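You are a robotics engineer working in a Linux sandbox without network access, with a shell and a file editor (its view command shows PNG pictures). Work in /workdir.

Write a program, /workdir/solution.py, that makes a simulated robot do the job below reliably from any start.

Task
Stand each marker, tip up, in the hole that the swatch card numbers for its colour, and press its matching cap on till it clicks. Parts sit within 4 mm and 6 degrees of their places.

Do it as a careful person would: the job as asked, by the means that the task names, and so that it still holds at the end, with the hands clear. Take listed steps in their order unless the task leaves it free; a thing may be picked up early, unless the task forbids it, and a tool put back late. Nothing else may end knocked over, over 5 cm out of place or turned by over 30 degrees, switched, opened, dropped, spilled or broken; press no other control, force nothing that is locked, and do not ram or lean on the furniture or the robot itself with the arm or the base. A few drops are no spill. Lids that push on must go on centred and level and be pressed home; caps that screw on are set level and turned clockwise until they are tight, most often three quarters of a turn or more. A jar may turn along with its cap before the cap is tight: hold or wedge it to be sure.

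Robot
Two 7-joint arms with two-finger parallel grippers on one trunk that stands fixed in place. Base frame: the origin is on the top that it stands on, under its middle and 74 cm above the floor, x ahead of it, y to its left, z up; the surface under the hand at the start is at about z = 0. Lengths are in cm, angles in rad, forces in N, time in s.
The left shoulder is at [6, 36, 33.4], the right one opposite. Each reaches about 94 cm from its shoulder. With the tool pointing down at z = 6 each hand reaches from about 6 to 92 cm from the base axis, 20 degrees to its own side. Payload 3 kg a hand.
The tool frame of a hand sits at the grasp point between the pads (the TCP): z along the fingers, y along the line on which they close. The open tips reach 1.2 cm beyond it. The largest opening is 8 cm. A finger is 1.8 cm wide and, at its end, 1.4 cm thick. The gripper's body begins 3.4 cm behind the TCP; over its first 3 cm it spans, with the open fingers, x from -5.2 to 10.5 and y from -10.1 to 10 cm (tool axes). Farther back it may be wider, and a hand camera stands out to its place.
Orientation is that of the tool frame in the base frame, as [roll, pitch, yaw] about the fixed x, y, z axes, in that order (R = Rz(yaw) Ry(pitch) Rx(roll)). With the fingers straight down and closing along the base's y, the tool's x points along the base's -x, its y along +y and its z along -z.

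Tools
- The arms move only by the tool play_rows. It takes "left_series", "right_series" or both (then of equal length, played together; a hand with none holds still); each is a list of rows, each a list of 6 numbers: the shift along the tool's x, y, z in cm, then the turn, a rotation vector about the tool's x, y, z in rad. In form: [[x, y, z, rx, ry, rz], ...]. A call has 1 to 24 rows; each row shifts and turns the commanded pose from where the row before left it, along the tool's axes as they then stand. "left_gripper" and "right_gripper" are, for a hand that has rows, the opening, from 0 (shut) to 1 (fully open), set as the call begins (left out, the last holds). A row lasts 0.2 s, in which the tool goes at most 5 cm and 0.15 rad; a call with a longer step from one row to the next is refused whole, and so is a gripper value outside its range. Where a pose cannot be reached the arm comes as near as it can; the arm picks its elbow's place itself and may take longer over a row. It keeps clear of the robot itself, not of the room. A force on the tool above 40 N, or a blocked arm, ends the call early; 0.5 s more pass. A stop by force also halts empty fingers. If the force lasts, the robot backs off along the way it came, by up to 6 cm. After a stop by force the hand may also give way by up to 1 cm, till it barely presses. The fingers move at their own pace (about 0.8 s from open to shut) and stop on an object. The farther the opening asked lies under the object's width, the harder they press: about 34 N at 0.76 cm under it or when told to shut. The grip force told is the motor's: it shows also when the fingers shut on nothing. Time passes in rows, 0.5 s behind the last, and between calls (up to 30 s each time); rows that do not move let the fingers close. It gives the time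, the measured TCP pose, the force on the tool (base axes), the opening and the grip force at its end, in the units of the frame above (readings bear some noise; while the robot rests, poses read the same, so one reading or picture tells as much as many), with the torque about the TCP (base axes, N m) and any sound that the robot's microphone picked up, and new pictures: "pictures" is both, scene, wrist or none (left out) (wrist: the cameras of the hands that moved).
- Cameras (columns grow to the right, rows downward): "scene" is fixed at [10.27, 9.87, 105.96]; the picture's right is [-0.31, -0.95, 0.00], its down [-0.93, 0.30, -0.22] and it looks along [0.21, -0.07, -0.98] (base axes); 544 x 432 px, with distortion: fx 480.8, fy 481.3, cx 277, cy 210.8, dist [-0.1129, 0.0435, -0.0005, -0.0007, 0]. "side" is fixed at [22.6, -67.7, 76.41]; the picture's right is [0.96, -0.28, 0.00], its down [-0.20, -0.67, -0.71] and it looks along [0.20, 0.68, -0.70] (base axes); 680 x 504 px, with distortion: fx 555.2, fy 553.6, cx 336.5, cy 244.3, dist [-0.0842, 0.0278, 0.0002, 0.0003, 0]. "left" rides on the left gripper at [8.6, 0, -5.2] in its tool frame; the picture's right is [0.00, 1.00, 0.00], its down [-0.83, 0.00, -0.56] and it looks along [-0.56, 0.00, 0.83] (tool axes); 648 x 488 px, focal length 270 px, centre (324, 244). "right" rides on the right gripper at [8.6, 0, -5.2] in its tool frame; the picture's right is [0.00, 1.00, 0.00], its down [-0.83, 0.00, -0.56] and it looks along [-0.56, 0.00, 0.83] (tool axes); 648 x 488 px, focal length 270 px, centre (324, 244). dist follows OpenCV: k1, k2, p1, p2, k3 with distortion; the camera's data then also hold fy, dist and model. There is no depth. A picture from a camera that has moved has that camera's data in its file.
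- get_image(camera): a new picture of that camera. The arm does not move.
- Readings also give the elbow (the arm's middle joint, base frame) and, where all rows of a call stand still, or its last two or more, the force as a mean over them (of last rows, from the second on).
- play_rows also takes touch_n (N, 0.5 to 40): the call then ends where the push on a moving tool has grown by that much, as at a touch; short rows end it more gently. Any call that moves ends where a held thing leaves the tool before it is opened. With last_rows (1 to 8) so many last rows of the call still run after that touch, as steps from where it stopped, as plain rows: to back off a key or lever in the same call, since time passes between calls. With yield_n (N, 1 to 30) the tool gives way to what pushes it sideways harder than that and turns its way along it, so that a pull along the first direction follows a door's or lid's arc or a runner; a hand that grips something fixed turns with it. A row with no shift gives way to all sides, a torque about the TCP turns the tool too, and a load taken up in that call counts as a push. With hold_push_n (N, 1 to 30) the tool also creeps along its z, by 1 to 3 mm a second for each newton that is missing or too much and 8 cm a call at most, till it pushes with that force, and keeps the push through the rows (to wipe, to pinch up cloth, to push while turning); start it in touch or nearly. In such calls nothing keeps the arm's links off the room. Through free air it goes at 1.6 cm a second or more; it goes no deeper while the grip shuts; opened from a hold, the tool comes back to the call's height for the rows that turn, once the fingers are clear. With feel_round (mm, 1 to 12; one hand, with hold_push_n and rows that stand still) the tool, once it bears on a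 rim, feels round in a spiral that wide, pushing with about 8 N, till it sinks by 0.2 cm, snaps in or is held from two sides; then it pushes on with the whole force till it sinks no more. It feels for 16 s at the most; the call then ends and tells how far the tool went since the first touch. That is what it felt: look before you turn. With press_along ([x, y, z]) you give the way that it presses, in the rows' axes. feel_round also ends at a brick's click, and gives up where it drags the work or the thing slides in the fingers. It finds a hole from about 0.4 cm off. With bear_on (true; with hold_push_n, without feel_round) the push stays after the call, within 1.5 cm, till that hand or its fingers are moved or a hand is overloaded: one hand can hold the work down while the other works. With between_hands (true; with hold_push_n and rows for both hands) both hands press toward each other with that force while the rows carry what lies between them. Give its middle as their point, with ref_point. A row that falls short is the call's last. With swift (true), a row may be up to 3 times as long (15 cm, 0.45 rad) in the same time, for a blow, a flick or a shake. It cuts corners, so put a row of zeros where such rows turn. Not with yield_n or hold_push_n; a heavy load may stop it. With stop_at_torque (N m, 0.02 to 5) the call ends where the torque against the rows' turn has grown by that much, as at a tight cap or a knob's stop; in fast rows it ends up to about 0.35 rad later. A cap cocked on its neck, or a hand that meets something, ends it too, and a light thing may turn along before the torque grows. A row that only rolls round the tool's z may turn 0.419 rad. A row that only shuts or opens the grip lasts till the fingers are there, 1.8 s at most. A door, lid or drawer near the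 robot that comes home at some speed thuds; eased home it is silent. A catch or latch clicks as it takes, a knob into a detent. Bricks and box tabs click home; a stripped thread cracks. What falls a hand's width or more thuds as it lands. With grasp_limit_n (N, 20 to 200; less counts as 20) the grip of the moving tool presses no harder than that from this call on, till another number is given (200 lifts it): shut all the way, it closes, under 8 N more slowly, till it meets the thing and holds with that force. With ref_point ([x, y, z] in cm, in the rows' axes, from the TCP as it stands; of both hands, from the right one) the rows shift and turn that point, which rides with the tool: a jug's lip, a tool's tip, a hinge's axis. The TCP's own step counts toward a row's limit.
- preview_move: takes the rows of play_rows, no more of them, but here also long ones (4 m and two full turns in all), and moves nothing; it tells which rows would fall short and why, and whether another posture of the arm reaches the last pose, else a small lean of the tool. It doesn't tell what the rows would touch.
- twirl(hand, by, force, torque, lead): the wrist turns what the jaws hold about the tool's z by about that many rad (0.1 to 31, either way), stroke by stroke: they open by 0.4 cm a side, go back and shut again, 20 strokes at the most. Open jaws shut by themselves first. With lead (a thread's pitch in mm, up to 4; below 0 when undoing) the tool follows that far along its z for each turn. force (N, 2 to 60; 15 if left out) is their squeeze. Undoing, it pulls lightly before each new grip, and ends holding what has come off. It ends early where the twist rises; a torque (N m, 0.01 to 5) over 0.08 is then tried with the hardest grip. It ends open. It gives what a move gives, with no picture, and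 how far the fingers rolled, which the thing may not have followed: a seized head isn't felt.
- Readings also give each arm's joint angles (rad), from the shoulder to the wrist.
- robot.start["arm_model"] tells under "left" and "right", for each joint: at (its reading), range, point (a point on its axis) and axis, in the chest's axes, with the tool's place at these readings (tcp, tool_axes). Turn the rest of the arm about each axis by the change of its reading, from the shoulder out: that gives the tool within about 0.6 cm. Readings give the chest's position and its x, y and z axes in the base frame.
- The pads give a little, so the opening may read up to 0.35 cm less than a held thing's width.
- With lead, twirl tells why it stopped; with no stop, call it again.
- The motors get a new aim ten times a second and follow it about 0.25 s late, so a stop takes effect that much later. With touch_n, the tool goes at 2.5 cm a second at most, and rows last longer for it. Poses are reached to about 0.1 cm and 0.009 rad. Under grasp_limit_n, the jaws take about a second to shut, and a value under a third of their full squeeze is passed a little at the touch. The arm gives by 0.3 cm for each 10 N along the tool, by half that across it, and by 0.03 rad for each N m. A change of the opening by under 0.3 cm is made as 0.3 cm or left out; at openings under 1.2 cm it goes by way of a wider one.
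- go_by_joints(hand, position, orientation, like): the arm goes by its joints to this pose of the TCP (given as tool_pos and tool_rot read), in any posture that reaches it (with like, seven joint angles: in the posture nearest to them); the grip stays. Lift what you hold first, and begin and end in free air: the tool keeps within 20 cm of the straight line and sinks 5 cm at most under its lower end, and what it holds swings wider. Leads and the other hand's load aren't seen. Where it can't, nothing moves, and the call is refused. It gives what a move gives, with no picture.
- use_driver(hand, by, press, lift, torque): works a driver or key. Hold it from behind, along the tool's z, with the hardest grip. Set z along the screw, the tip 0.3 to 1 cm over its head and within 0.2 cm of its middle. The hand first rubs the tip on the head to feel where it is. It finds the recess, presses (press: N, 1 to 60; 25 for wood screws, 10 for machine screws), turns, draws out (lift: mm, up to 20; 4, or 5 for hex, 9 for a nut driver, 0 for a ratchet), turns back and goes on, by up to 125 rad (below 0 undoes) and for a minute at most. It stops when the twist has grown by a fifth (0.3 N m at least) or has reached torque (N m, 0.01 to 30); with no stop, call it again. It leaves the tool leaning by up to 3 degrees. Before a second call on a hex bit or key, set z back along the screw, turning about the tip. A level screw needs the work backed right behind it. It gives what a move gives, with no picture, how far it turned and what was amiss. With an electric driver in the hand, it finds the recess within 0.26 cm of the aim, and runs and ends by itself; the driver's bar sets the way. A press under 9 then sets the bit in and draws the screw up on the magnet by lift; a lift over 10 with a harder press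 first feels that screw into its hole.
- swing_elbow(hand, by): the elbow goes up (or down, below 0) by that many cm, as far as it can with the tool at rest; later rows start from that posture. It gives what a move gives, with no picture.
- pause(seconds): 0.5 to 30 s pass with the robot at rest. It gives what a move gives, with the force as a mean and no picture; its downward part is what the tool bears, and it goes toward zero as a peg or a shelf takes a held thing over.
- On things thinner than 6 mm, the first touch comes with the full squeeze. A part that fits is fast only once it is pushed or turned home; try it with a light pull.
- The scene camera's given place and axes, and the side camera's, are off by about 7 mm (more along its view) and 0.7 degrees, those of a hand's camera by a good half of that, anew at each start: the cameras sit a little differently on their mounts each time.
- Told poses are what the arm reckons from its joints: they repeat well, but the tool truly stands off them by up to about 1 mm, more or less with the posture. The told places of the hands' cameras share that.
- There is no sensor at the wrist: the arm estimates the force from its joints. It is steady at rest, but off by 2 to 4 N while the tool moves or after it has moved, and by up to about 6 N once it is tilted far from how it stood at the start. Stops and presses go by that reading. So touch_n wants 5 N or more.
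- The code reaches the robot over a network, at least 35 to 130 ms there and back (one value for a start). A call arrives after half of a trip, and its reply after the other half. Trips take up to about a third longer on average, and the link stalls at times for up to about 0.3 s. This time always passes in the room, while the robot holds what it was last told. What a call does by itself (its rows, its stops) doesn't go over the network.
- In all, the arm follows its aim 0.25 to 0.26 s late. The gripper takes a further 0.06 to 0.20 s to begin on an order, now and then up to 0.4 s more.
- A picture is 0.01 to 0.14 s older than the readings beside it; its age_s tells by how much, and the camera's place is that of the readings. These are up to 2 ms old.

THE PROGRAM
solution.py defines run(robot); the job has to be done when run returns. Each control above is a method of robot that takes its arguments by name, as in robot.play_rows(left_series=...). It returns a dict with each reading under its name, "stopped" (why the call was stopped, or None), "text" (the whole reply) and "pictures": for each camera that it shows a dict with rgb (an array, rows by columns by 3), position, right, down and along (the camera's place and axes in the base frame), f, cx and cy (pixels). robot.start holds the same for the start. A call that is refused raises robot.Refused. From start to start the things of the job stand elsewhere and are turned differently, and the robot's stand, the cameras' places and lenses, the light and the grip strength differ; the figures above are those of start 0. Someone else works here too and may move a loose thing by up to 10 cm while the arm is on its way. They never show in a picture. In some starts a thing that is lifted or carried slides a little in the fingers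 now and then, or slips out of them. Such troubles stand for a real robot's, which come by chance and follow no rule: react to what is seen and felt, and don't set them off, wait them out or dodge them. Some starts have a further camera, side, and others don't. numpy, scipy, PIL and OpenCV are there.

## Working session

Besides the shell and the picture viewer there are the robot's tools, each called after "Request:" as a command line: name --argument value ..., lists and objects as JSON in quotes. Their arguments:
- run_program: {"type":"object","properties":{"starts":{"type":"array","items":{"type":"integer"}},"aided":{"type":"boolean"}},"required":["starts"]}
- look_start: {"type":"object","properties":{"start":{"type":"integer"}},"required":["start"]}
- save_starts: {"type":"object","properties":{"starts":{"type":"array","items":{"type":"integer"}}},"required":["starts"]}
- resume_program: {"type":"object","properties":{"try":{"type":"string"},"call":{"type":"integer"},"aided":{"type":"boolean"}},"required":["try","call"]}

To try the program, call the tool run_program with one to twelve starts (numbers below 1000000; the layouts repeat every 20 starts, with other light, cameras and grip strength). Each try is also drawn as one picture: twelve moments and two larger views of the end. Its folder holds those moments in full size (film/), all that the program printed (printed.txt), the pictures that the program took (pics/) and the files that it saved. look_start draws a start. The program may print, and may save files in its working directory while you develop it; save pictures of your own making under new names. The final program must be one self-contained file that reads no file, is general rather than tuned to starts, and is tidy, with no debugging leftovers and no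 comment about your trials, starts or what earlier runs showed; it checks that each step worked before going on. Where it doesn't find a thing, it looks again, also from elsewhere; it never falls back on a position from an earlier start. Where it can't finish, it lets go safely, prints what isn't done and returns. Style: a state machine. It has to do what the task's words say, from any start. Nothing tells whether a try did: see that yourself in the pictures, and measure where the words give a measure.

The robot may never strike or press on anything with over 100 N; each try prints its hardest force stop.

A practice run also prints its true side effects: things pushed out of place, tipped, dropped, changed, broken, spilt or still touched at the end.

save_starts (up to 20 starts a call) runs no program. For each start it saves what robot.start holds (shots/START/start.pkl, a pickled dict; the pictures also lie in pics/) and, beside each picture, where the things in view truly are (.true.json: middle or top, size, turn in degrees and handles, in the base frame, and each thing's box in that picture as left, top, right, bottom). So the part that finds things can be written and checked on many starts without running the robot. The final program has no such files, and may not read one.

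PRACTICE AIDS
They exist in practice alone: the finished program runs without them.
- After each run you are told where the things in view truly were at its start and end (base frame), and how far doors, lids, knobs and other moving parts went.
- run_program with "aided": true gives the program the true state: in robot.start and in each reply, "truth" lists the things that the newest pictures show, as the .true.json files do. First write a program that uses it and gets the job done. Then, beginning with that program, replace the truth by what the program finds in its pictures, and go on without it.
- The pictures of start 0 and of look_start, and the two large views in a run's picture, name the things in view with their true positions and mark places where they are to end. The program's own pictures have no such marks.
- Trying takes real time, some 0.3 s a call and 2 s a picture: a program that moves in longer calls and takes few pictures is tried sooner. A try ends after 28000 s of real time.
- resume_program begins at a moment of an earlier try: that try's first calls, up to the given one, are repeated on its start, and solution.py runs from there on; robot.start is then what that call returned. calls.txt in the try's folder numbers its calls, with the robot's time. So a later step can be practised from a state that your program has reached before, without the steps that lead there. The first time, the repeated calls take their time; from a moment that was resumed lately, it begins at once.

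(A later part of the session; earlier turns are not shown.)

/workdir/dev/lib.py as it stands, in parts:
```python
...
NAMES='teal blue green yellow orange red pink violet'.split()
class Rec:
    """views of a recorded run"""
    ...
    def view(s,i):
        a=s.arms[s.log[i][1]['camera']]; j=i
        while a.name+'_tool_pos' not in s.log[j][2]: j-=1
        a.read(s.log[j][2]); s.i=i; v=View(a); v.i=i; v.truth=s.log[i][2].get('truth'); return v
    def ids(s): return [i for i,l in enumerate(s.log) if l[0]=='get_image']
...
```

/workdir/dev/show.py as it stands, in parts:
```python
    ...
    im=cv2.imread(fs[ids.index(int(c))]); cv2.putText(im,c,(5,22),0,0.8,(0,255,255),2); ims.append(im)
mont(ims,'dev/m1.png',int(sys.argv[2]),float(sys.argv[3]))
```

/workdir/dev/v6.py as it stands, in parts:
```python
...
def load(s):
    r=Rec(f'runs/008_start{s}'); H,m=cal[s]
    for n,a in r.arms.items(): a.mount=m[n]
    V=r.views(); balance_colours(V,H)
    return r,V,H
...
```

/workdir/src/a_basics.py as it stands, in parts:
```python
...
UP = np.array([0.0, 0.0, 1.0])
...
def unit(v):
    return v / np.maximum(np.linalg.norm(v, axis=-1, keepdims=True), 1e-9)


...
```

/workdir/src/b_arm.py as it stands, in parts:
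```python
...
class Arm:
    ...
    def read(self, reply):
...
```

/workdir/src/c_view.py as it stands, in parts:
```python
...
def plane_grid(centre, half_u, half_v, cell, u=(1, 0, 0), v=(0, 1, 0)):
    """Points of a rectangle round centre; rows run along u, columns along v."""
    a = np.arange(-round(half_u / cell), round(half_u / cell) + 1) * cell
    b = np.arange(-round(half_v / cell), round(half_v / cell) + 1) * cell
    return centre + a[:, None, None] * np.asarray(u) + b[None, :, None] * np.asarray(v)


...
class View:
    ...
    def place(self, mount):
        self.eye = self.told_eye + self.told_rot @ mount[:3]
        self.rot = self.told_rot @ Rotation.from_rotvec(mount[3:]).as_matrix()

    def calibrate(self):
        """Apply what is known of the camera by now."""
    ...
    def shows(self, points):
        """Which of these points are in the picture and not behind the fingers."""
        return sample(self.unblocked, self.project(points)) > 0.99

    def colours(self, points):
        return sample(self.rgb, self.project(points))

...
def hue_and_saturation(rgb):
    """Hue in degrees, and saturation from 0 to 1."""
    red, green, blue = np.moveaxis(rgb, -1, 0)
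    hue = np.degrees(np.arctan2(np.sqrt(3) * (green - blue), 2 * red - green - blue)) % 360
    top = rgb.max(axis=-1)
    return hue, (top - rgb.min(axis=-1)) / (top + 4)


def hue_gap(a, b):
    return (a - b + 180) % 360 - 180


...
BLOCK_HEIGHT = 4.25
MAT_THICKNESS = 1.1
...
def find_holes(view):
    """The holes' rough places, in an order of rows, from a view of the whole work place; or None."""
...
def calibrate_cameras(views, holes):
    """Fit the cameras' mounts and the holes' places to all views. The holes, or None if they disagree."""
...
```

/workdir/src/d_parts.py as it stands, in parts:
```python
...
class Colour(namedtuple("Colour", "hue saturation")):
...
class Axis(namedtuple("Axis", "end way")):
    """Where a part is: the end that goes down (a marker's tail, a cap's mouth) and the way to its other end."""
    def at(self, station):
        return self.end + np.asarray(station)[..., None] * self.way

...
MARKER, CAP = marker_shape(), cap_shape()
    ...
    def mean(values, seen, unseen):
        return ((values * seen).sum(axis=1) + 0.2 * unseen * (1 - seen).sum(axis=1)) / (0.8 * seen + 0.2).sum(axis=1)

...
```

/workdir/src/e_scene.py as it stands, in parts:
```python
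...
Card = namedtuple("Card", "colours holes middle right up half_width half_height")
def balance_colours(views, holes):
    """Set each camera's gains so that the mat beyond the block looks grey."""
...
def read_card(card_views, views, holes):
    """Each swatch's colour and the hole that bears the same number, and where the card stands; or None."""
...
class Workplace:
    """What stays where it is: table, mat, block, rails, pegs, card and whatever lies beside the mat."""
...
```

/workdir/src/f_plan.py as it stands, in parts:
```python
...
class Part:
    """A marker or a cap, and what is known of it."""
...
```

```bash
cd /workdir; f() { grep -v "RECOVER\|CHOOSE .* -> SEARCH\|APPROACH .* -> PICK\|CARRY .* -> \|CONFIRM .* -> CHOOSE\|feel 6.0 free\|PICK .* -> CARRY\|STAND .* -> CONFIRM\|SEARCH m.* INTERRUPTED\|fit_held m.* sup 0.[6-9]\|fit_standing m.* sup 0.[6-9]\|CHOOSE m.*APPROACH" $1 | sed 's/stopped in row.*//; s/ cpu [0-9]*$//; s/  */ /g' | cut -c1-140; }; f runs/009_start24/trace.txt | grep -v "fit_resting.*sup 0.[89]\|fit_resting.*sup 1\|SEARCH.*sure True.*tilt \(8[4-9]\|90\)/90"; echo; f runs/009_start22/trace.txt | grep -v "fit_resting.*sup 0.[89]\|fit_resting.*sup 1\|SEARCH.*sure True.*tilt \(8[4-9]\|90\)/90\|fit_held m\|fit_standing m"; python3 - <<'E'
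import pickle
log=pickle.load(open('runs/009_start23/log.pkl','rb'))
for i in (96,97,98,99): print(i,log[i][0],log[i][2].get('stopped'),log[i][2].get('right_width'),log[i][2].get('right_tool_pos'),log[i][2].get('heard'))
E
```

```text
 57 0 SURVEY - -> CHOOSE unsure ['mred', 'mblue', 'cviolet', 'cteal'] worst [27.21 -0.49 5.29]
 150 283 feel 6.0 touch left [ 0.02 -0.02 0.34] F [ 0.4 1.9 -1. ] 
 174 325 feel 6.0 touch left [-0.02 -0.05 0.81] F [-0.9 -0.1 0. ] 
 194 0 fit_held mviolet sup 0.20 dend [ 0.08 0.04 -0.09] dang 1.0 err [-0.01 -0.04 -0.09] tilt 1/0
 196 0 fit_held mviolet sup 0.22 dend [ 0.04 0.03 -0.05] dang 0.5 err [ 0. 0.06 -0.08] tilt 1/0
 198 367 feel 6.0 touch left [0.05 0.05 0.9 ] F [ 0.2 3.6 -0.1] 
 201 0 fit_standing mviolet sup 0.30 end [24.7 -7.67 1.67] top [24.44 -7.68 15.96] err [-0.13 0.02 -0.08] tilt 1/0
 201 0 CONFIRM mviolet -> SEARCH 
 587 0 fit_held mpink sup 0.37 dend [ 0.01 -0. 0.01] dang 0.6 err [-0.04 0.05 -0.1 ] tilt 1/0
 589 0 fit_held mpink sup 0.30 dend [-0.03 0.06 0.06] dang 1.0 err [-0.06 0.08 -0.1 ] tilt 1/1
 591 1057 feel 6.0 touch left [0.06 0.01 0.27] F [-0.8 -1.7 1.8] 
 594 0 fit_standing mpink sup 0.28 end [24.7 -2.88 1.53] top [24.65 -2.79 15.83] err [-0.12 0.07 -0.22] tilt 0/0
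 594 0 CONFIRM mpink -> SEARCH 
 910 0 CHOOSE cred -> APPROACH left (37.4,7.8,2.6 az116 t3) open 2.5 st 2.3 RELAY
 917 1628 PICK cred -> LAY_DOWN w 1.30 click False
 920 1634 feel 6.0 touch left [-0.01 0.05 0.06] F [0.4 0.8 0.8] 
 922 1637 LAY_DOWN cred -> CHOOSE w 2.27 click False
 927 0 SEARCH cred -> CHOOSE sure True err [ 0.17 0.04 -0.28] tilt 81/90
 927 0 CHOOSE cred -> APPROACH right (37.6,7.9,2.6 az360 t6) open 2.5 st 1.1 RELAY
 940 1675 PICK cred -> LAY_DOWN w 1.30 click False
 944 1684 feel 6.0 touch left [0.07 0.02 0.13] F [-0.2 -2.8 -0.4] 
 946 1688 LAY_DOWN cred -> CHOOSE w 2.40 click False
 951 0 SEARCH cred -> CHOOSE sure True err [-0.13 0.05 0.25] tilt 75/90
 961 0 SEARCH cred -> CHOOSE sure True err [-0.1 0.05 0.14] tilt 77/90
 961 0 CHOOSE cred -> APPROACH right (34.8,-21.7,2.9 az93 t51) open 2.5 st 2.8 
 975 0 fit_held cred sup 0.53 dend [0.07 0.33 0.04] dang 6.2 err [ 0.1 -0.11 -0.13] tilt 6/13
 977 0 fit_held cred sup 0.48 dend [-0.05 0.17 0.02] dang 3.8 err [ 0.11 -0.12 -0.09] tilt 10/13
 977 0 fit_standing mred sup 0.53 end [24.71 1.91 1.56] top [24.8 1.95 15.86] err [-0.05 0.03 -0.19] tilt 0/0
 979 1752 feel 6.0 touch left [0. 0.01 0.44] F [-1.3 -2.5 0. ] 
 981 0 fit_held cred sup 0.37 dend [-0.04 0.05 0.05] dang 2.0 err [ 0.15 -0.09 -0.1 ] tilt 11/11
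 983 0 fit_held cred sup 0.50 dend [-0.05 0.09 0.04] dang 2.3 err [ 0.12 -0.15 -0.13] tilt 11/11
 985 1758 feel 6.0 touch left [-0.05 -0.02 1.6 ] F [-1.3 -3.8 -0.6] 
 987 0 fit_held cred sup 0.45 dend [-0.03 -0.01 0.06] dang 1.8 err [ 0.1 -0.12 -0.14] tilt 11/10
 989 0 fit_held cred sup 0.36 dend [-0.01 0.06 -0. ] dang 0.8 err [ 0.09 -0.14 -0.19] tilt 12/8
 989 0 fit_standing mred sup 0.52 end [24.71 1.91 1.59] top [24.84 1.97 15.89] err [-0.03 0.04 -0.16] tilt 1/0
 991 1766 feel 6.0 touch left [0.09 0.08 0.33] F [-3.1 -1.8 -0.3] 
 993 0 fit_held cred sup 0.48 dend [-0.02 0.05 0. ] dang 0.7 err [ 0.15 -0.11 -0.14] tilt 12/8
 995 0 fit_held cred sup 0.47 dend [0.01 0.03 0. ] dang 0.8 err [ 0.16 -0.12 -0.1 ] tilt 12/7
 997 1773 feel 6.0 touch left [0.01 0.02 0.37] F [-1.5 -1.6 0.2] 
 999 0 fit_held cred sup 0.42 dend [-0.04 -0.03 -0.03] dang 0.5 err [ 0.11 -0.18 -0.15] tilt 12/7
 999 0 PRESS cred -> LAY_DOWN w 1.30 click False
1006 1792 LAY_DOWN cred -> CHOOSE w 2.40 click False
1028 0 CHOOSE cred -> APPROACH right (38.2,-5.0,2.7 az145 t42) open 2.5 st 3.3 
1045 0 fit_held cred sup 0.44 dend [ 0.08 0.32 -0. ] dang 5.5 err [-0.07 -0.12 -0.05] tilt 6/4
1047 0 fit_held cred sup 0.41 dend [-0.03 0.11 -0.02] dang 2.2 err [-0.04 -0.21 -0.11] tilt 8/5
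1047 0 fit_standing mred sup 0.59 end [24.71 1.91 1.62] top [24.87 1.98 15.92] err [-0.01 0.04 -0.13] tilt 1/0
1049 1868 feel 6.0 touch left [0.03 0.04 1.63] F [-2.9 -1.3 -1.5] 
1051 0 fit_held cred sup 0.44 dend [-0.02 0.12 0.03] dang 2.3 err [-0.06 -0.11 -0.13] tilt 9/5
1053 0 fit_held cred sup 0.43 dend [-0.02 0.09 0. ] dang 1.4 err [-0.04 -0.17 -0.09] tilt 11/4
1055 1875 feel 6.0 touch left [-0.02 0.01 1.71] F [-1.2 -0.5 -1.8] 
1057 0 fit_held cred sup 0.39 dend [ 0. -0.03 0.04] dang 0.9 err [-0.05 -0.25 -0.08] tilt 11/4
1059 0 fit_held cred sup 0.40 dend [-0.01 0.06 0.02] dang 1.3 err [-0.07 -0.21 -0.09] tilt 12/4
1061 1882 feel 6.0 touch left [-0.02 0.09 0.31] F [-1.2 -1.8 -0.8] 
1063 0 fit_held cred sup 0.41 dend [-0.01 -0.02 0.03] dang 1.0 err [-0.03 -0.17 -0.12] tilt 12/3
1065 0 fit_held cred sup 0.35 dend [-0. 0.05 -0.03] dang 1.0 err [-0.03 -0.27 -0.08] tilt 13/3
1067 1889 feel 6.0 touch left [-0. 0.01 0.36] F [-0.8 -2.2 0.3] 
1069 0 fit_held cred sup 0.38 dend [-0.01 0.01 -0.01] dang 0.2 err [-0.02 -0.21 -0.13] tilt 12/2
1069 0 PRESS cred -> LAY_DOWN w 1.30 click False
1073 1904 feel 6.0 touch left [ 0.04 -0.01 0.1 ] F [-1.5 -1.5 1. ] 
1075 1907 LAY_DOWN cred -> CHOOSE w 2.30 click False
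1105 0 CHOOSE corange -> APPROACH left (43.2,30.8,2.7 az135 t16) open 2.5 st 2.3 RELAY
1117 1983 PICK corange -> LAY_DOWN w 1.30 click False
1121 1991 feel 6.0 touch left [-0.03 0. 0.06] F [-0.2 -0.4 0.8] 
1123 1994 LAY_DOWN corange -> CHOOSE w 2.40 click False
1128 0 CHOOSE corange -> APPROACH left (39.1,9.8,2.7 az225 t39) open 2.5 st 3.3 
1141 0 fit_held corange sup 0.78 dend [-0.03 -0.01 0.03] dang 0.3 err [-0.07 0. 0.05] tilt 0/0
1143 0 fit_held corange sup 0.96 dend [-0.05 0.02 0.01] dang 0.8 err [-0.13 -0.01 0.08] tilt 1/0
1147 2038 feel 20 touch left [ 0.03 -0.07 1.89] F [ 0.3 1.8 -0.2] click 
1149 2041 PRESS corange -> CONFIRM w 2.30 click True
1150 0 fit_standing corange sup 0.98 end [24.82 6.68 12.57] top [24.86 6.67 17.17] err [ 0.14 -0.02 0.07] tilt 1/0
1169 2077 feel 6.0 touch left [-0. 0.02 0.37] F [ 0.6 2.9 -0.9] click 
1190 0 fit_held mgreen sup 0.39 dend [ 0.04 -0.04 -0.03] dang 0.4 err [-0.13 0. -0.08] tilt 0/0
1192 0 fit_held mgreen sup 0.24 dend [ 0. -0.03 -0. ] dang 0.1 err [-0.09 0.01 -0.05] tilt 0/0
1194 2120 feel 6.0 touch left [0.02 0.04 0.86] F [-2. -3.7 -0.4] 
1197 0 fit_standing mgreen sup 0.33 end [29.7 -2.89 1.6 ] top [29.35 -2.84 15.89] err [-0.27 0.03 -0.15] tilt 1/0
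1197 0 CONFIRM mgreen -> SEARCH 
1505 0 CHOOSE cteal -> APPROACH right (42.7,-2.8,2.5 az154 t3) open 3.2 st 2.3 RELAY
1518 2697 PICK cteal -> LAY_DOWN w 1.30 click False
1522 2704 feel 6.0 touch left [-0.05 0.05 0.1 ] F [ 0.1 -3.3 0.6] 
1524 2707 LAY_DOWN cteal -> CHOOSE w 2.40 click False
1534 0 CHOOSE cteal -> APPROACH left (35.8,17.6,2.7 az181 t39) open 2.5 st 3.3 
1546 0 fit_held cteal sup 0.93 dend [ 0.01 -0.03 0.01] dang 0.6 err [-0. 0.04 0.02] tilt 1/1
1548 0 fit_held cteal sup 0.85 dend [-0.05 0.04 0.04] dang 1.3 err [-0.07 0. 0.06] tilt 1/1
1552 2759 feel 20 touch left [ 0.1 -0.03 1.92] F [ 0.3 2.1 -1.2] click 
1554 2762 PRESS cteal -> CONFIRM w 2.40 click True
1555 0 fit_standing cteal sup 1.00 end [29.74 6.75 12.56] top [29.74 6.78 17.16] err [ 0.04 -0.03 0.06] tilt 0/0
1555 0 CHOOSE mblue -> REVIEW 
1555 0 REVIEW mblue -> DONE 

 56 0 SURVEY - -> CHOOSE unsure ['mred', 'mblue', 'cviolet', 'cyellow'] worst [27.13 -0.5 5.25]
 103 188 feel 6.0 touch left [ 0.02 -0.05 0.77] F [ 0.1 -1.4 3.2] 
 127 227 feel 6.0 touch left [0.06 0.07 3.62] F [ 1.2 -0.9 -0.6] 
 156 275 feel 6.0 touch left [ 0.08 -0.03 0.2 ] F [0.7 0.7 5. ] 
 159 0 CONFIRM mviolet -> SEARCH 
 500 870 feel 6.0 touch left [ 0.09 -0.03 0.26] F [ 0.1 0.1 -1.5] 
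 503 0 CONFIRM mpink -> SEARCH 
 822 0 SEARCH cviolet -> CHOOSE sure True err [ 0.05 0.03 -0.26] tilt 83/90
 822 0 CHOOSE corange -> APPROACH left (37.2,31.2,3.0 az140 t39) open 2.5 st 3.3 
 834 0 fit_held corange sup 0.85 dend [-0.01 -0.02 0.02] dang 0.3 err [ 0.17 -0.01 -0.07] tilt 0/1
 836 0 fit_held corange sup 0.78 dend [ 0.01 -0.02 0. ] dang 0.5 err [ 0.14 -0.04 -0.15] tilt 1/1
 838 1440 feel 6.0 touch left [ 0.11 -0.06 0.4 ] F [-0.2 -0.5 4.4] 
 840 0 fit_held corange sup 0.96 dend [-0.05 0.01 0.02] dang 0.7 err [ 0.14 0.02 -0.1 ] tilt 1/1
 842 0 fit_held corange sup 0.85 dend [-0.02 -0.01 -0.02] dang 0.4 err [ 0.15 -0.05 -0.15] tilt 0/1
 844 1448 feel 6.0 touch left [-0.01 -0.04 0.36] F [-0.5 -1.2 3.4] 
 846 0 fit_held corange sup 0.92 dend [ 0.01 -0.02 -0.01] dang 0.6 err [ 0.09 0.05 -0.11] tilt 1/0
 848 0 fit_held corange sup 0.92 dend [ 0. 0. -0.02] dang 0.4 err [ 0.08 0.04 -0.08] tilt 1/1
 852 1461 feel 20 free left [ 0.16 -0.08 0.65] F [-0.4 -1.2 21.5] click 
 854 1464 PRESS corange -> CONFIRM w 2.38 click True
 855 0 fit_standing corange sup 0.98 end [24.8 6.68 12.42] top [24.89 6.67 17.02] err [ 0.05 -0.03 -0.08] tilt 1/0
 855 0 CHOOSE cred -> APPROACH left (45.8,29.9,2.7 az-7 t2) open 2.5 st 2.3 RELAY
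 863 1476 PICK cred -> LAY_DOWN w 1.26 click True
 868 1487 feel 6.0 touch left [0.09 0.02 0.29] F [ 0.6 -2.7 1.3] click 
 870 1490 LAY_DOWN cred -> CHOOSE w 2.27 click True
 875 0 SEARCH cred -> CHOOSE sure True err [ 0.05 0.06 -0.21] tilt 81/90
 897 0 SEARCH cred -> CHOOSE sure True err [ 0.06 0.03 -0.29] tilt 81/90
 946 0 SEARCH cyellow -> CHOOSE sure True err [-0.1 0.12 0.35] tilt 75/90
 957 0 SEARCH cblue -> CHOOSE sure True err [-0.2 -0. 0.22] tilt 79/90
 957 0 CHOOSE cred -> APPROACH left (38.4,0.7,2.7 az179 t35) open 2.5 st 3.3 
 970 0 fit_held cred sup 0.81 dend [ 0.04 0.1 -0.1 ] dang 2.8 err [-0.08 -0.06 0.02] tilt 3/2
 972 0 fit_held cred sup 0.66 dend [ 0.05 0.12 -0.08] dang 2.7 err [-0.01 -0.1 -0.06] tilt 5/5
 974 1680 feel 6.0 touch left [-0.07 -0.04 0.49] F [-0.4 -1.1 3.8] 
 976 0 fit_held cred sup 0.67 dend [ 0.01 0.02 -0.04] dang 1.0 err [ 0.03 -0.03 0.02] tilt 4/6
 978 0 fit_held cred sup 0.54 dend [-0.07 0.11 0.03] dang 2.1 err [-0.02 -0.13 0.04] tilt 6/7
 980 1686 feel 6.0 touch left [ 0.02 -0.05 1.79] F [ 0.5 -1.4 4.1] 
 982 0 fit_held cred sup 0.57 dend [0.01 0.04 0.02] dang 0.9 err [-0.01 -0.16 0.04] tilt 7/6
 984 0 fit_held cred sup 0.55 dend [-0.01 -0.05 0.02] dang 1.0 err [-0. -0.13 -0.01] tilt 6/6
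 986 1693 feel 6.0 touch left [ 0.03 -0.06 0.47] F [-0.7 -2.6 5.4] 
 988 0 fit_held cred sup 0.56 dend [ 0.03 -0.02 0.02] dang 0.3 err [-0.06 -0.08 -0.05] tilt 6/5
 990 0 fit_held cred sup 0.51 dend [-0.02 0.08 -0.02] dang 1.1 err [-0.05 -0.1 -0.04] tilt 7/6
 992 1699 feel 6.0 touch left [-0.02 0.01 1.76] F [ 0.9 -1.6 4.3] 
 994 0 fit_held cred sup 0.58 dend [-0. -0.01 0.01] dang 0.3 err [-0.02 -0.11 0. ] tilt 7/6
 994 0 PRESS cred -> LAY_DOWN w 1.30 click False
 999 1714 feel 6.0 touch left [ 0.03 -0. 0.28] F [-0.1 -1.1 2.4] 
1001 1717 LAY_DOWN cred -> CHOOSE w 2.30 click False
1006 0 SEARCH cred -> CHOOSE sure True err [ 0.01 -0.05 -0.25] tilt 81/90
1006 0 CHOOSE cred -> APPROACH left (37.4,0.7,2.4 az6 t6) open 2.5 st 2.3 RELAY
1012 1739 feel 6.0 touch left [ 0.28 -0.41 0.49] F [-0.3 -2.2 2. ] 
1014 1741 PICK cred -> SEARCH w 2.45 click False
1019 0 SEARCH cred -> CHOOSE sure True err [ 0.04 -0.04 -0.21] tilt 81/90
1041 0 SEARCH cblue -> CHOOSE sure True err [-0.21 -0.01 0.27] tilt 77/90
1041 0 CHOOSE cred -> APPROACH left (37.7,0.7,2.8 az186 t34) open 2.5 st 2.8 
1052 0 fit_held cred sup 0.70 dend [-0.01 0.15 -0.11] dang 3.8 err [-0.03 -0.03 0.02] tilt 4/2
1054 0 fit_held cred sup 0.60 dend [-0.05 0.11 -0.02] dang 2.0 err [-0.09 -0.07 0.03] tilt 5/4
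1056 1818 feel 6.0 touch left [ 0.01 -0.11 0.49] F [0. 0. 2.8] 
1058 0 fit_held cred sup 0.63 dend [ 0.02 -0.02 0.02] dang 0.5 err [-0.05 -0.03 0. ] tilt 5/4
1060 0 fit_held cred sup 0.86 dend [ 0.01 -0.15 0.04] dang 2.9 err [-0.07 -0. 0. ] tilt 2/4
1064 1829 feel 20 touch left [ 0.14 -0.03 1.96] F [ 0.2 -2.9 4.8] click 
1066 1831 PRESS cred -> CONFIRM w 2.38 click True
1067 0 fit_standing cred sup 1.00 end [24.68 1.94 12.41] top [24.71 1.96 17.01] err [-0. 0.05 -0.09] tilt 0/0
1075 0 fit_resting mblue sup 0.75 moved [ 0.55 -0.35 -0. ] err [0.29 0.03 0.47] tilt 90/90
1075 0 APPROACH mblue -> SEARCH 
1099 1888 feel 6.0 touch left [-0.01 0.05 0.74] F [-1.2 -1. -3.1] 
1123 1929 feel 6.0 touch left [ 0.07 -0.04 0.37] F [-0.4 -1.1 3.3] click 
1147 1969 feel 6.0 touch left [0.06 0.04 0.31] F [-0.8 0.2 -2.4] 
1150 0 CONFIRM mgreen -> SEARCH 
1464 0 SEARCH cviolet -> CHOOSE sure True err [ 0.09 0.02 -0.26] tilt 82/90
1547 2646 feel 6.0 touch left [-0.01 -0.04 0.28] F [-0.4 -1.4 4.1] click 
1550 0 CHOOSE cyellow -> APPROACH right (40.5,-5.1,2.6 az159 t15) open 5.8 st 2.3 RELAY
1562 2673 PICK cyellow -> LAY_DOWN w 4.54 click False
1566 2680 feel 6.0 touch left [0.04 0. 0.16] F [-0.2 0.6 -1.2] 
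1568 2683 LAY_DOWN cyellow -> CHOOSE w 5.54 click False
1573 0 SEARCH cyellow -> CHOOSE sure True err [-0.04 0.01 -0.01] tilt 82/90
1628 0 SEARCH cviolet -> CHOOSE sure True err [ 0.08 0.02 -0.29] tilt 83/90
1650 0 SEARCH cviolet -> CHOOSE sure True err [ 0.05 0.03 -0.23] tilt 83/90
1661 0 CHOOSE cyellow -> APPROACH left (34.6,-17.1,3.1 az89 t32) open 2.5 st 3.3 
1668 2854 APPROACH cyellow INTERRUPTED [(None, '(34.9,-13.9,36.0 az90 t31)', 2.56), (None, '(40.0,-46.0,36.0 az250 t0)', 7.96)] self.travel(
1668 2854 CHOOSE cyellow -> APPROACH left (34.6,-17.1,3.0 az89 t19) open 2.5 st 3.3 
1671 0 fit_resting cyellow sup 0.79 moved [-0.11 0.02 -0. ] err [-0.15 -0.04 0.21] tilt 84/90
1680 0 fit_held cyellow sup 0.58 dend [-0.03 -0.05 -0. ] dang 0.8 err [ 0.19 -0.01 0.14] tilt 1/6
1682 0 fit_held cyellow sup 0.85 dend [0.19 0. 0.12] dang 0.5 err [ 0.13 -0.03 -0.06] tilt 1/6
1685 2878 feel 6.0 touch left [ 0.05 -0.04 0.32] F [ 0. -2. 4.3] 
1686 2883 feel 20 free left [ 0.15 -0.13 0.62] F [ 0.7 -1.5 22.8] click 
1688 2887 PRESS cyellow -> CONFIRM w 2.34 click True
1689 0 fit_standing cyellow sup 0.91 end [29.73 -7.74 12.4 ] top [29.75 -7.76 17. ] err [-0.06 -0.05 -0.1 ] tilt 0/0
1689 0 CHOOSE cteal -> APPROACH right (41.9,-15.6,2.4 az145 t5) open 3.2 st 3.4 RELAY
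1700 2914 PICK cteal -> LAY_DOWN w 1.30 click False
1704 2920 feel 6.0 touch left [ 0. -0.04 0.34] F [-1.2 -0.5 -0.7] 
1706 2923 LAY_DOWN cteal -> CHOOSE w 2.30 click False
1723 0 SEARCH cblue -> CHOOSE sure True err [-0.13 -0.02 0.17] tilt 78/90
1723 0 CHOOSE cteal -> APPROACH right (38.8,-10.2,2.6 az137 t37) open 2.5 st 2.8 
1740 0 fit_held cteal sup 0.70 dend [-0.01 -0.05 -0. ] dang 0.6 err [-0.07 0.07 -0.09] tilt 1/5
1742 0 fit_held cteal sup 0.67 dend [0.01 0.02 0.03] dang 0.1 err [-0.08 0.07 -0.05] tilt 0/5
1744 2986 feel 6.0 touch left [ 0. -0.01 0.4 ] F [-0.2 -0.5 -2.9] 
1746 0 fit_held cteal sup 0.69 dend [-0.03 -0.03 0.02] dang 0.6 err [-0.07 0.01 -0.02] tilt 1/5
1748 0 fit_held cteal sup 0.69 dend [-0.01 0.02 -0.01] dang 0.4 err [-0.02 0. -0.04] tilt 1/5
1750 2993 feel 6.0 touch left [-0.04 0.06 0.45] F [-0.4 -1.5 -1.4] 
1752 0 fit_held cteal sup 0.72 dend [-0.02 0.01 0.02] dang 0.5 err [-0.08 0.04 -0.09] tilt 1/5
1754 0 fit_held cteal sup 0.82 dend [-0.03 -0.02 0.04] dang 1.1 err [-0.12 0.02 -0.09] tilt 1/5
1758 3005 feel 20 touch left [0.1 0.12 1.91] F [-0.3 -2.9 -1.3] click 
1760 3007 PRESS cteal -> CONFIRM w 2.38 click True
1761 0 fit_standing cteal sup 0.79 end [29.6 6.68 12.43] top [29.59 6.67 17.03] err [-0.11 0.07 -0.07] tilt 0/0
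1761 0 CHOOSE cblue -> APPROACH left (34.3,11.8,3.2 az263 t30) open 2.5 st 1.1 RELAY
1774 3032 PICK cblue -> SEARCH w 2.48 click True
1780 0 CHOOSE cblue -> APPROACH right (44.4,7.8,2.5 az203 t-18) open 4.2 st 1.1 RELAY
1791 3065 feel 6.0 touch left [0.32 0.51 1.79] F [-0.6 -0.7 0.1] click 
1793 3068 PICK cblue -> SEARCH w 4.18 click True
1815 0 CHOOSE cblue -> APPROACH left (44.3,7.8,2.5 az202 t-5) open 4.2 st 1.2 RELAY
1828 3131 PICK cblue -> LAY_DOWN w 1.30 click True
1833 3144 feel 6.0 touch left [ 0. -0.02 0.21] F [-0.3 -3. 3.5] click 
1835 3146 LAY_DOWN cblue -> CHOOSE w 2.38 click True
1842 0 CHOOSE cblue -> APPROACH left (36.8,12.7,2.7 az180 t41) open 2.5 st 3.3 
1854 0 fit_held cblue sup 0.83 dend [-0.03 -0.05 0.04] dang 1.7 err [-0.18 -0.05 -0.04] tilt 2/3
1856 0 fit_held cblue sup 0.98 dend [ 0.01 0.14 -0.03] dang 2.4 err [-0.09 -0.09 -0.02] tilt 2/1
1860 3189 feel 20 touch left [ 0.09 -0.08 1.93] F [ 2.3 -1.3 5.9] click 
1862 3191 PRESS cblue -> CONFIRM w 2.30 click True
1863 0 fit_standing cblue sup 0.91 end [29.76 1.86 12.46] top [29.82 1.83 17.06] err [ 0.09 -0.06 -0.04] tilt 1/0
1863 0 CHOOSE cgreen -> REVIEW 
1863 0 REVIEW cgreen -> DONE 
96 play_rows None 4.51 [39.78, 6.23, 2.88] None
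97 play_rows None 4.51 [39.72, 6.24, 5.86] None
98 play_rows None 4.51 [39.81, 6.16, 10.92] None
99 play_rows stopped in row 8 (right hand): the held thing left the tool; the commanded pose is now the measured one 0.0 [42.13, 9.06, 10.88] None
```

```bash
cd /workdir; cat dev/v6.py | head -30; python3 - <<'E'
import pickle
log=pickle.load(open('runs/009_start20/log.pkl','rb'))
T=log[0][2]['truth']
print(sorted(set(t['name'] for t in T)))
seen=set()
for t in T:
    if t['name'] not in seen: seen.add(t['name']); print(t)
print([t for t in log[738][2]['truth'] if 'marker' in t['name']])
E
```

```text
exec(open('/workdir/dev/lib.py').read())
cal=pickle.load(open('dev/cal8.pkl','rb'))
def load(s):
    r=Rec(f'runs/008_start{s}'); H,m=cal[s]
    for n,a in r.arms.items(): a.mount=m[n]
    V=r.views(); balance_colours(V,H)
    return r,V,H
if __name__=='__main__':
  for s in S8:
    r,V,H=load(s); t=time.time()
    C=read_card([V[1],V[7]],V,H)
    if C is None: print(s,'none',[spot_swatches(V[i]) is None for i in(1,7)],hole_glyphs(V,H) is None); continue
    J=H.mean(0)
    num=lambda h:(0 if h[0]>J[0] else 4)+1+int(round((7.2-(h[1]-J[1]))/4.8))
    o=sorted((num(H[h]),round(c.hue),round(c.saturation,2)) for c,h in zip(C.colours,C.holes))
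    print(s,[x[1] for x in o],C.middle-J*[1,1,0],C.up,round(C.half_width,1),round(C.half_height,1),[a.gains for a in r.arms.values()])
['broad marker', 'marker cap']
{'name': 'broad marker', 'centre': [31.6, 19.5, 2.5], 'size': [1.4, 1.2, 14.3], 'yaw': 90.0, 'tilt': 90, 'foot_top_z': [1.9, 3.1]}
{'name': 'marker cap', 'centre': [46.7, -17.5, 1.8], 'size': [1.4, 1.4, 4.6], 'yaw': -137.0, 'tilt': 90, 'foot_top_z': [1.1, 2.5]}
[{'name': 'broad marker', 'centre': [31.7, 19.5, 2.5], 'size': [1.4, 1.2, 14.3], 'yaw': 90.0, 'tilt': 90, 'foot_top_z': [1.9, 3.1]}, {'name': 'broad marker', 'centre': [31.7, -16.0, 2.5], 'size': [1.4, 1.2, 14.3], 'yaw': 90.0, 'tilt': 90, 'foot_top_z': [1.9, 3.1]}, {'name': 'broad marker', 'centre': [31.7, -25.0, 2.5], 'size': [1.4, 1.2, 14.3], 'yaw': 90.0, 'tilt': 90, 'foot_top_z': [1.9, 3.1]}, {'name': 'broad marker', 'centre': [31.7, 28.5, 2.5], 'size': [1.4, 1.2, 14.3], 'yaw': 90.0, 'tilt': 90, 'foot_top_z': [1.9, 3.1]}, {'name': 'broad marker', 'centre': [30.2, 6.9, 8.9], 'size': [1.4, 1.2, 14.3], 'yaw': -90.0, 'tilt': 5, 'foot_top_z': [1.7, 16.1]}, {'name': 'broad marker', 'centre': [29.8, 1.9, 8.9], 'size': [1.4, 1.2, 14.3], 'yaw': -91.0, 'tilt': 0, 'foot_top_z': [1.7, 16.0]}, {'name': 'broad marker', 'centre': [29.7, -2.9, 8.9], 'size': [1.4, 1.2, 14.3], 'yaw': -90.0, 'tilt': 0, 'foot_top_z': [1.7, 16.0]}, {'name': 'broad marker', 'centre': [29.8, -7.7, 8.9], 'size': [1.4, 1.2, 14.3], 'yaw': -90.0, 'tilt': 0, 'foot_top_z': [1.7, 16.0]}, {'name': 'marker cap', 'centre': [46.6, -17.6, 1.8], 'size': [1.4, 1.4, 4.6], 'yaw': -144.0, 'tilt': 90, 'foot_top_z': [0.9, 2.6]}, {'name': 'marker cap', 'centre': [47.5, 21.5, 1.8], 'size': [1.4, 1.4, 4.6], 'yaw': -26.0, 'tilt': 90, 'foot_top_z': [0.9, 2.6]}, {'name': 'marker cap', 'centre': [43.6, -6.6, 1.8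], 'size': [1.4, 1.4, 4.6], 'yaw': -30.0, 'tilt': 90, 'foot_top_z': [0.9, 2.6]}, {'name': 'marker cap', 'centre': [47.3, -21.8, 1.8], 'size': [1.4, 1.4, 4.6], 'yaw': -149.0, 'tilt': 90, 'foot_top_z': [0.9, 2.6]}, {'name': 'marker cap', 'centre': [29.1, 6.7, 24.4], 'size': [1.4, 1.4, 4.6], 'yaw': -164.0, 'tilt': 18, 'foot_top_z': [21.9, 26.9]}, {'name': 'marker cap', 'centre': [43.7, 13.4, 1.8], 'size': [1.4, 1.4, 4.6], 'yaw': 44.0, 'tilt': 90, 'foot_top_z': [0.9, 2.6]}, {'name': 'marker cap', 'centre': [47.6, -28.1, 1.8], 'size': [1.4, 1.4, 4.6], 'yaw': -92.0, 'tilt': 90, 'foot_top_z': [0.9, 2.6]}, {'name': 'marker cap', 'centre': [46.6, -30.7, 1.8], 'size': [1.4, 1.4, 4.6], 'yaw': 63.0, 'tilt': 90, 'foot_top_z': [0.9, 2.6]}]
```

```bash
cd /workdir; cat > dev/bench.py <<'E'
exec(open('/workdir/dev/lib.py').read())
import re
HUES=(183,228,108,52,22,1,339,276)
def load_run(name):
    r=Rec('runs/'+name); f=f'dev/cal_{name}.pkl'; ids=r.ids()
    if not os.path.exists(f):
        V=[r.view(i) for i in ids[:13]]; cards=[V[1],V[7]]; V=[v for v in V if v not in cards]
        H=calibrate_cameras(V,find_holes(V[0])); balance_colours(V,H)
        for v in cards: v.calibrate()
        C=read_card(cards,V,H); P=Workplace(V,H,C)
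        pickle.dump((H,{n:(a.mount,a.gains) for n,a in r.arms.items()},[tuple(c) for c in C.colours],tuple(C)[1:],P.mat,P.block),open(f,'wb'))
    H,m,cols,rest,mat,block=pickle.load(open(f,'rb'))
    for n,a in r.arms.items(): a.mount,a.gains=m[n]
    C=Card([Colour(*c) for c in cols],*rest)
    P=Workplace.__new__(Workplace); P.holes,P.card,P.middle=H,C,H.mean(0); P.mat_z=P.middle[2]-BLOCK_HEIGHT; P.table_z=P.mat_z-MAT_THICKNESS
    al=unit(H[3]-H[0]); al*=np.sign(al[1]); P.axes=np.array([np.cross(al,UP),al]); P.mat,P.block=mat,block; P.points=np.zeros((0,3))
    r.place=P; r.parts={}
    for c,h in zip(C.colours,C.holes):
        n=NAMES[min(range(8),key=lambda i:abs(hue_gap(c.hue,HUES[i])))]
        r.parts['m'+n]=Part(MARKER,c,h); r.parts['c'+n]=Part(CAP,c,h,r.parts['m'+n])
    r.fits=[(int(m[1]),m[2],m[3],m[0]) for m in re.finditer(r'^ *(\d+) +\d+ +(fit_\w+) (\w+) .*$',open(r.d+'/trace.txt').read(),re.M)]
    return r
def truths(v,shape): return [t for t in v.truth if t['name']==('broad marker' if shape is MARKER else 'marker cap')]
def nearest(v,shape,p): return min(truths(v,shape),key=lambda t:np.linalg.norm(np.array(t['centre'])-p))
R9=['009_start20','009_start22','009_start23','009_start24']
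E
cat > dev/b1.py <<'E'
exec(open('/workdir/dev/bench.py').read())
for name in R9:
    r=load_run(name); seen=set()
    for i,kind,n,line in r.fits:
        if kind=='fit_resting' or (n,kind) in seen: continue
        p=r.parts[n]; v=r.view(i)
        t=nearest(v,p.shape,v.tool_pos if kind=='fit_held' else r.place.holes[p.hole]+[0,0,4 if n[0]=='m' else 10])
        if t['tilt']>3: continue
        seen.add((n,kind))
        ax=Axis(np.array(t['centre'])-p.shape.length/2*UP,UP)
        side=unit(np.cross(UP,v.eye-ax.end)); pts=ax.at(p.shape.skin[:,0])+p.shape.skin[:,1:]*side
        c=v.colours(pts)[v.shows(pts)]
        if not len(c): continue
        h,s=hue_and_saturation(c); g=hue_gap(h,p.colour.hue)
        print(name[-2:],i,kind[4:8],n,'sw %.0f %.2f'%p.colour,'dh',np.quantile(g,[.1,.5,.9]).round().astype(int),'sat',np.quantile(s,[.1,.5]),'val',np.quantile(c.max(1),[.1,.5,.9]).astype(int))
E
export OMP_NUM_THREADS=1; time python3 dev/b1.py | sort -k4,4 -s | awk '$1!=23'
```

```text
20 1668 stan cblue sw 228 0.71 dh [  2   7 173] sat [0.26 0.31] val [53 61 86]
22 1854 held cblue sw 228 0.71 dh [-2  3  7] sat [0.36 0.52] val [15 33 50]
22 1863 stan cblue sw 228 0.71 dh [1 2 4] sat [0.53 0.56] val [73 78 83]
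20 748 stan corange sw 24 0.82 dh [-9 -3  8] sat [0.35 0.53] val [ 40  54 103]
22 834 held corange sw 23 0.83 dh [-10  -5  -3] sat [0.63 0.7 ] val [31 70 90]
22 855 stan corange sw 23 0.83 dh [-5 -4 -3] sat [0.75 0.77] val [127 135 142]
24 1141 held corange sw 22 0.84 dh [-9 -6 -2] sat [0.66 0.74] val [23 39 81]
24 1150 stan corange sw 22 0.84 dh [-4 -3 -2] sat [0.78 0.8 ] val [107 112 122]
20 934 stan cred sw 1 0.76 dh [17 18 19] sat [0.81 0.83] val [ 97 122 147]
22 970 held cred sw 1 0.76 dh [-2  0  2] sat [0.62 0.7 ] val [27 43 72]
22 1067 stan cred sw 1 0.76 dh [0 2 3] sat [0.71 0.72] val [ 94  96 106]
24 1063 held cred sw 1 0.77 dh [-1  1  2] sat [0.54 0.65] val [30 39 57]
20 1459 stan cteal sw 183 0.74 dh [-108   -4  174] sat [0.06 0.12] val [30 32 68]
22 1761 stan cteal sw 183 0.75 dh [-5 -4 -3] sat [0.57 0.58] val [70 78 88]
24 1546 held cteal sw 183 0.76 dh [-9 -4 -2] sat [0.41 0.55] val [11 24 48]
24 1555 stan cteal sw 183 0.76 dh [-6 -5 -4] sat [0.53 0.58] val [70 73 77]
20 1518 stan cyellow sw 56 0.85 dh [-50 -18  -8] sat [0.11 0.31] val [ 30  70 118]
22 1689 stan cyellow sw 52 0.86 dh [-5 -4 -4] sat [0.77 0.78] val [ 99 108 121]
20 1093 held mblue sw 228 0.71 dh [1 4 9] sat [0.32 0.54] val [36 92 99]
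20 1105 stan mblue sw 228 0.71 dh [  2   3 166] sat [0.48 0.57] val [ 75  83 132]
22 1095 held mblue sw 228 0.71 dh [2 3 6] sat [0.41 0.5 ] val [41 85 98]
22 1102 stan mblue sw 228 0.71 dh [2 3 4] sat [0.5  0.57] val [69 77 90]
20 1144 held mgreen sw 108 0.64 dh [-11  -6  -2] sat [0.34 0.61] val [50 72 75]
20 1161 stan mgreen sw 108 0.64 dh [-75 -73  -3] sat [0.49 0.52] val [ 64  88 131]
22 1143 held mgreen sw 108 0.65 dh [-10  -7  -2] sat [0.43 0.59] val [56 71 73]
22 1150 stan mgreen sw 108 0.65 dh [-75 -74  -3] sat [0.5  0.55] val [ 56  78 120]
24 1190 held mgreen sw 108 0.65 dh [-18  -6  -2] sat [0.25 0.6 ] val [41 60 64]
24 1197 stan mgreen sw 108 0.65 dh [-76 -73  -1] sat [0.49 0.53] val [ 53  69 107]
20 112 held morange sw 24 0.82 dh [-10  -4  -3] sat [0.56 0.84] val [ 62 136 142]
20 119 stan morange sw 24 0.82 dh [-5 -5 -5] sat [0.77 0.79] val [124 127 133]
22 123 held morange sw 23 0.83 dh [-7 -3 -2] sat [0.64 0.83] val [ 63 135 144]
22 135 stan morange sw 23 0.83 dh [-4 -3 11] sat [0.48 0.79] val [121 129 135]
24 170 held morange sw 22 0.84 dh [-7 -2 -1] sat [0.58 0.83] val [ 57 113 117]
24 177 stan morange sw 22 0.84 dh [-4 -3 -3] sat [0.77 0.79] val [ 99 112 114]
20 389 held mpink sw 336 0.45 dh [ 9 14 17] sat [0.39 0.52] val [ 82 140 146]
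20 396 stan mpink sw 336 0.45 dh [12 56 57] sat [0.49 0.5 ] val [128 135 139]
22 496 held mpink sw 339 0.47 dh [ 8 11 14] sat [0.46 0.52] val [101 134 142]
22 503 stan mpink sw 339 0.47 dh [ 9 52 55] sat [0.34 0.5 ] val [ 29 105 122]
24 587 held mpink sw 339 0.49 dh [ 6 11 15] sat [0.41 0.52] val [ 63 114 124]
24 594 stan mpink sw 339 0.49 dh [ 9 54 56] sat [0.36 0.48] val [ 48  91 108]
20 88 held mred sw 1 0.76 dh [1 2 6] sat [0.52 0.76] val [ 68 140 151]
20 95 stan mred sw 1 0.76 dh [1 2 2] sat [0.67 0.72] val [123 126 130]
22 99 held mred sw 1 0.76 dh [0 3 6] sat [0.53 0.77] val [ 65 110 115]
22 106 stan mred sw 1 0.76 dh [1 1 2] sat [0.72 0.73] val [ 95 104 113]
24 146 held mred sw 1 0.77 dh [0 3 7] sat [0.54 0.78] val [ 43 102 107]
24 153 stan mred sw 1 0.77 dh [1 2 2] sat [0.7  0.72] val [ 97  98 101]
20 1121 held mteal sw 183 0.74 dh [-7 -4 -2] sat [0.36 0.6 ] val [ 45 103 112]
20 1128 stan mteal sw 183 0.74 dh [-147   -5   -4] sat [0.45 0.55] val [ 96 100 181]
22 1119 held mteal sw 183 0.75 dh [-10  -4  -2] sat [0.43 0.63] val [35 78 83]
22 1126 stan mteal sw 183 0.75 dh [-148   -5   -3] sat [0.46 0.47] val [ 76  85 150]
24 1165 held mteal sw 183 0.76 dh [-7 -4  1] sat [0.39 0.6 ] val [34 71 77]
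24 1172 stan mteal sw 183 0.76 dh [-5 -3 -2] sat [0.59 0.6 ] val [64 67 71]
20 136 held mviolet sw 276 0.60 dh [ 8 14 23] sat [0.38 0.48] val [76 80 86]
20 143 stan mviolet sw 276 0.60 dh [  8 114 117] sat [0.21 0.47] val [ 49  90 172]
22 152 held mviolet sw 276 0.61 dh [ 0 14 21] sat [0.38 0.48] val [51 64 67]
22 159 stan mviolet sw 276 0.61 dh [  5 111 119] sat [0.2  0.48] val [ 30  75 118]
24 194 held mviolet sw 276 0.61 dh [ 7 14 26] sat [0.37 0.5 ] val [42 59 62]
24 201 stan mviolet sw 276 0.61 dh [  7  12 117] sat [0.47 0.49] val [ 55  60 105]
20 1404 held myellow sw 56 0.85 dh [-9 -8 -7] sat [0.55 0.8 ] val [ 70 146 160]
20 1416 stan myellow sw 56 0.85 dh [-23  -8  -7] sat [0.5  0.69] val [148 151 155]
22 1543 held myellow sw 52 0.86 dh [-5 -4 -3] sat [0.6  0.81] val [ 63 132 145]
22 1550 stan myellow sw 52 0.86 dh [-19  -5  -3] sat [0.49 0.66] val [125 129 135]
real	0m16.903s
user	0m15.934s
sys	0m1.029s
```

```bash
cd /workdir; cat > dev/b2.py <<'E'
exec(open('/workdir/dev/bench.py').read())
ims=[]
for name,i,n in [('009_start22',135,'morange'),('009_start22',836,'morange'),('009_start22',972,'mred'),('009_start23',791,'morange'),('009_start23',1239,'myellow'),('009_start24',1548,'mteal'),('009_start22',1856,'mblue'),('009_start22',855,'morange'),('009_start22',123,'morange'),('009_start22',1119,'mteal')]:
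    r=load_run(name); p=r.parts[n]; v=r.view(i); t=nearest(v,MARKER,v.tool_pos if i in(123,1119) else r.place.holes[p.hole]+[0,0,4])
    c=np.array(t['centre']); e=c-7.15*UP; side=unit(np.cross(UP,v.eye-e))
    g=plane_grid(e+9*UP,9.5,1.2,0.02,-UP,side); im=bgr(v.colours(g)*1.5)
    for s in range(0,19):
        y=int((18.5-s)/0.02); cv2.line(im,(0,y),(12,y),(0,255,255),1); cv2.putText(im,str(s),(0,y-2),0,0.4,(0,255,255),1)
    print(name,i,t['centre'],t['tilt'],t['foot_top_z'],'eye',v.eye-e); ims.append(im)
cv2.imwrite('dev/m1.png',np.hstack(ims))
E
python3 dev/b2.py
```

```text
009_start22 135 [24.8, 6.7, 8.9] 0 [1.7, 16.0] eye [10.19  0.07 13.93]
009_start22 836 [24.8, 6.7, 8.9] 0 [1.7, 16.0] eye [10.54  0.13 15.2 ]
009_start22 972 [24.8, 1.9, 8.9] 0 [1.7, 16.0] eye [ 9.94  0.19 13.81]
009_start23 791 [29.8, 11.7, 8.9] 0 [1.7, 16.0] eye [10.12  0.29 15.93]
009_start23 1239 [34.9, -2.7, 8.9] 0 [1.7, 16.0] eye [ 9.66  0.16 14.02]
009_start24 1548 [29.7, 6.7, 8.9] 0 [1.7, 16.0] eye [ 9.71  0.14 15.63]
009_start22 1856 [29.8, 1.9, 8.9] 0 [1.7, 16.0] eye [10.74 -0.05 15.5 ]
009_start22 855 [24.8, 6.7, 8.9] 0 [1.7, 16.0] eye [10.5   0.05 12.35]
009_start22 123 [24.4, 6.7, 18.5] 0 [11.3, 25.6] eye [10.44  0.09  7.48]
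009_start22 1119 [29.7, 6.7, 18.3] 1 [11.1, 25.5] eye [10.86  0.19  7.31]
```

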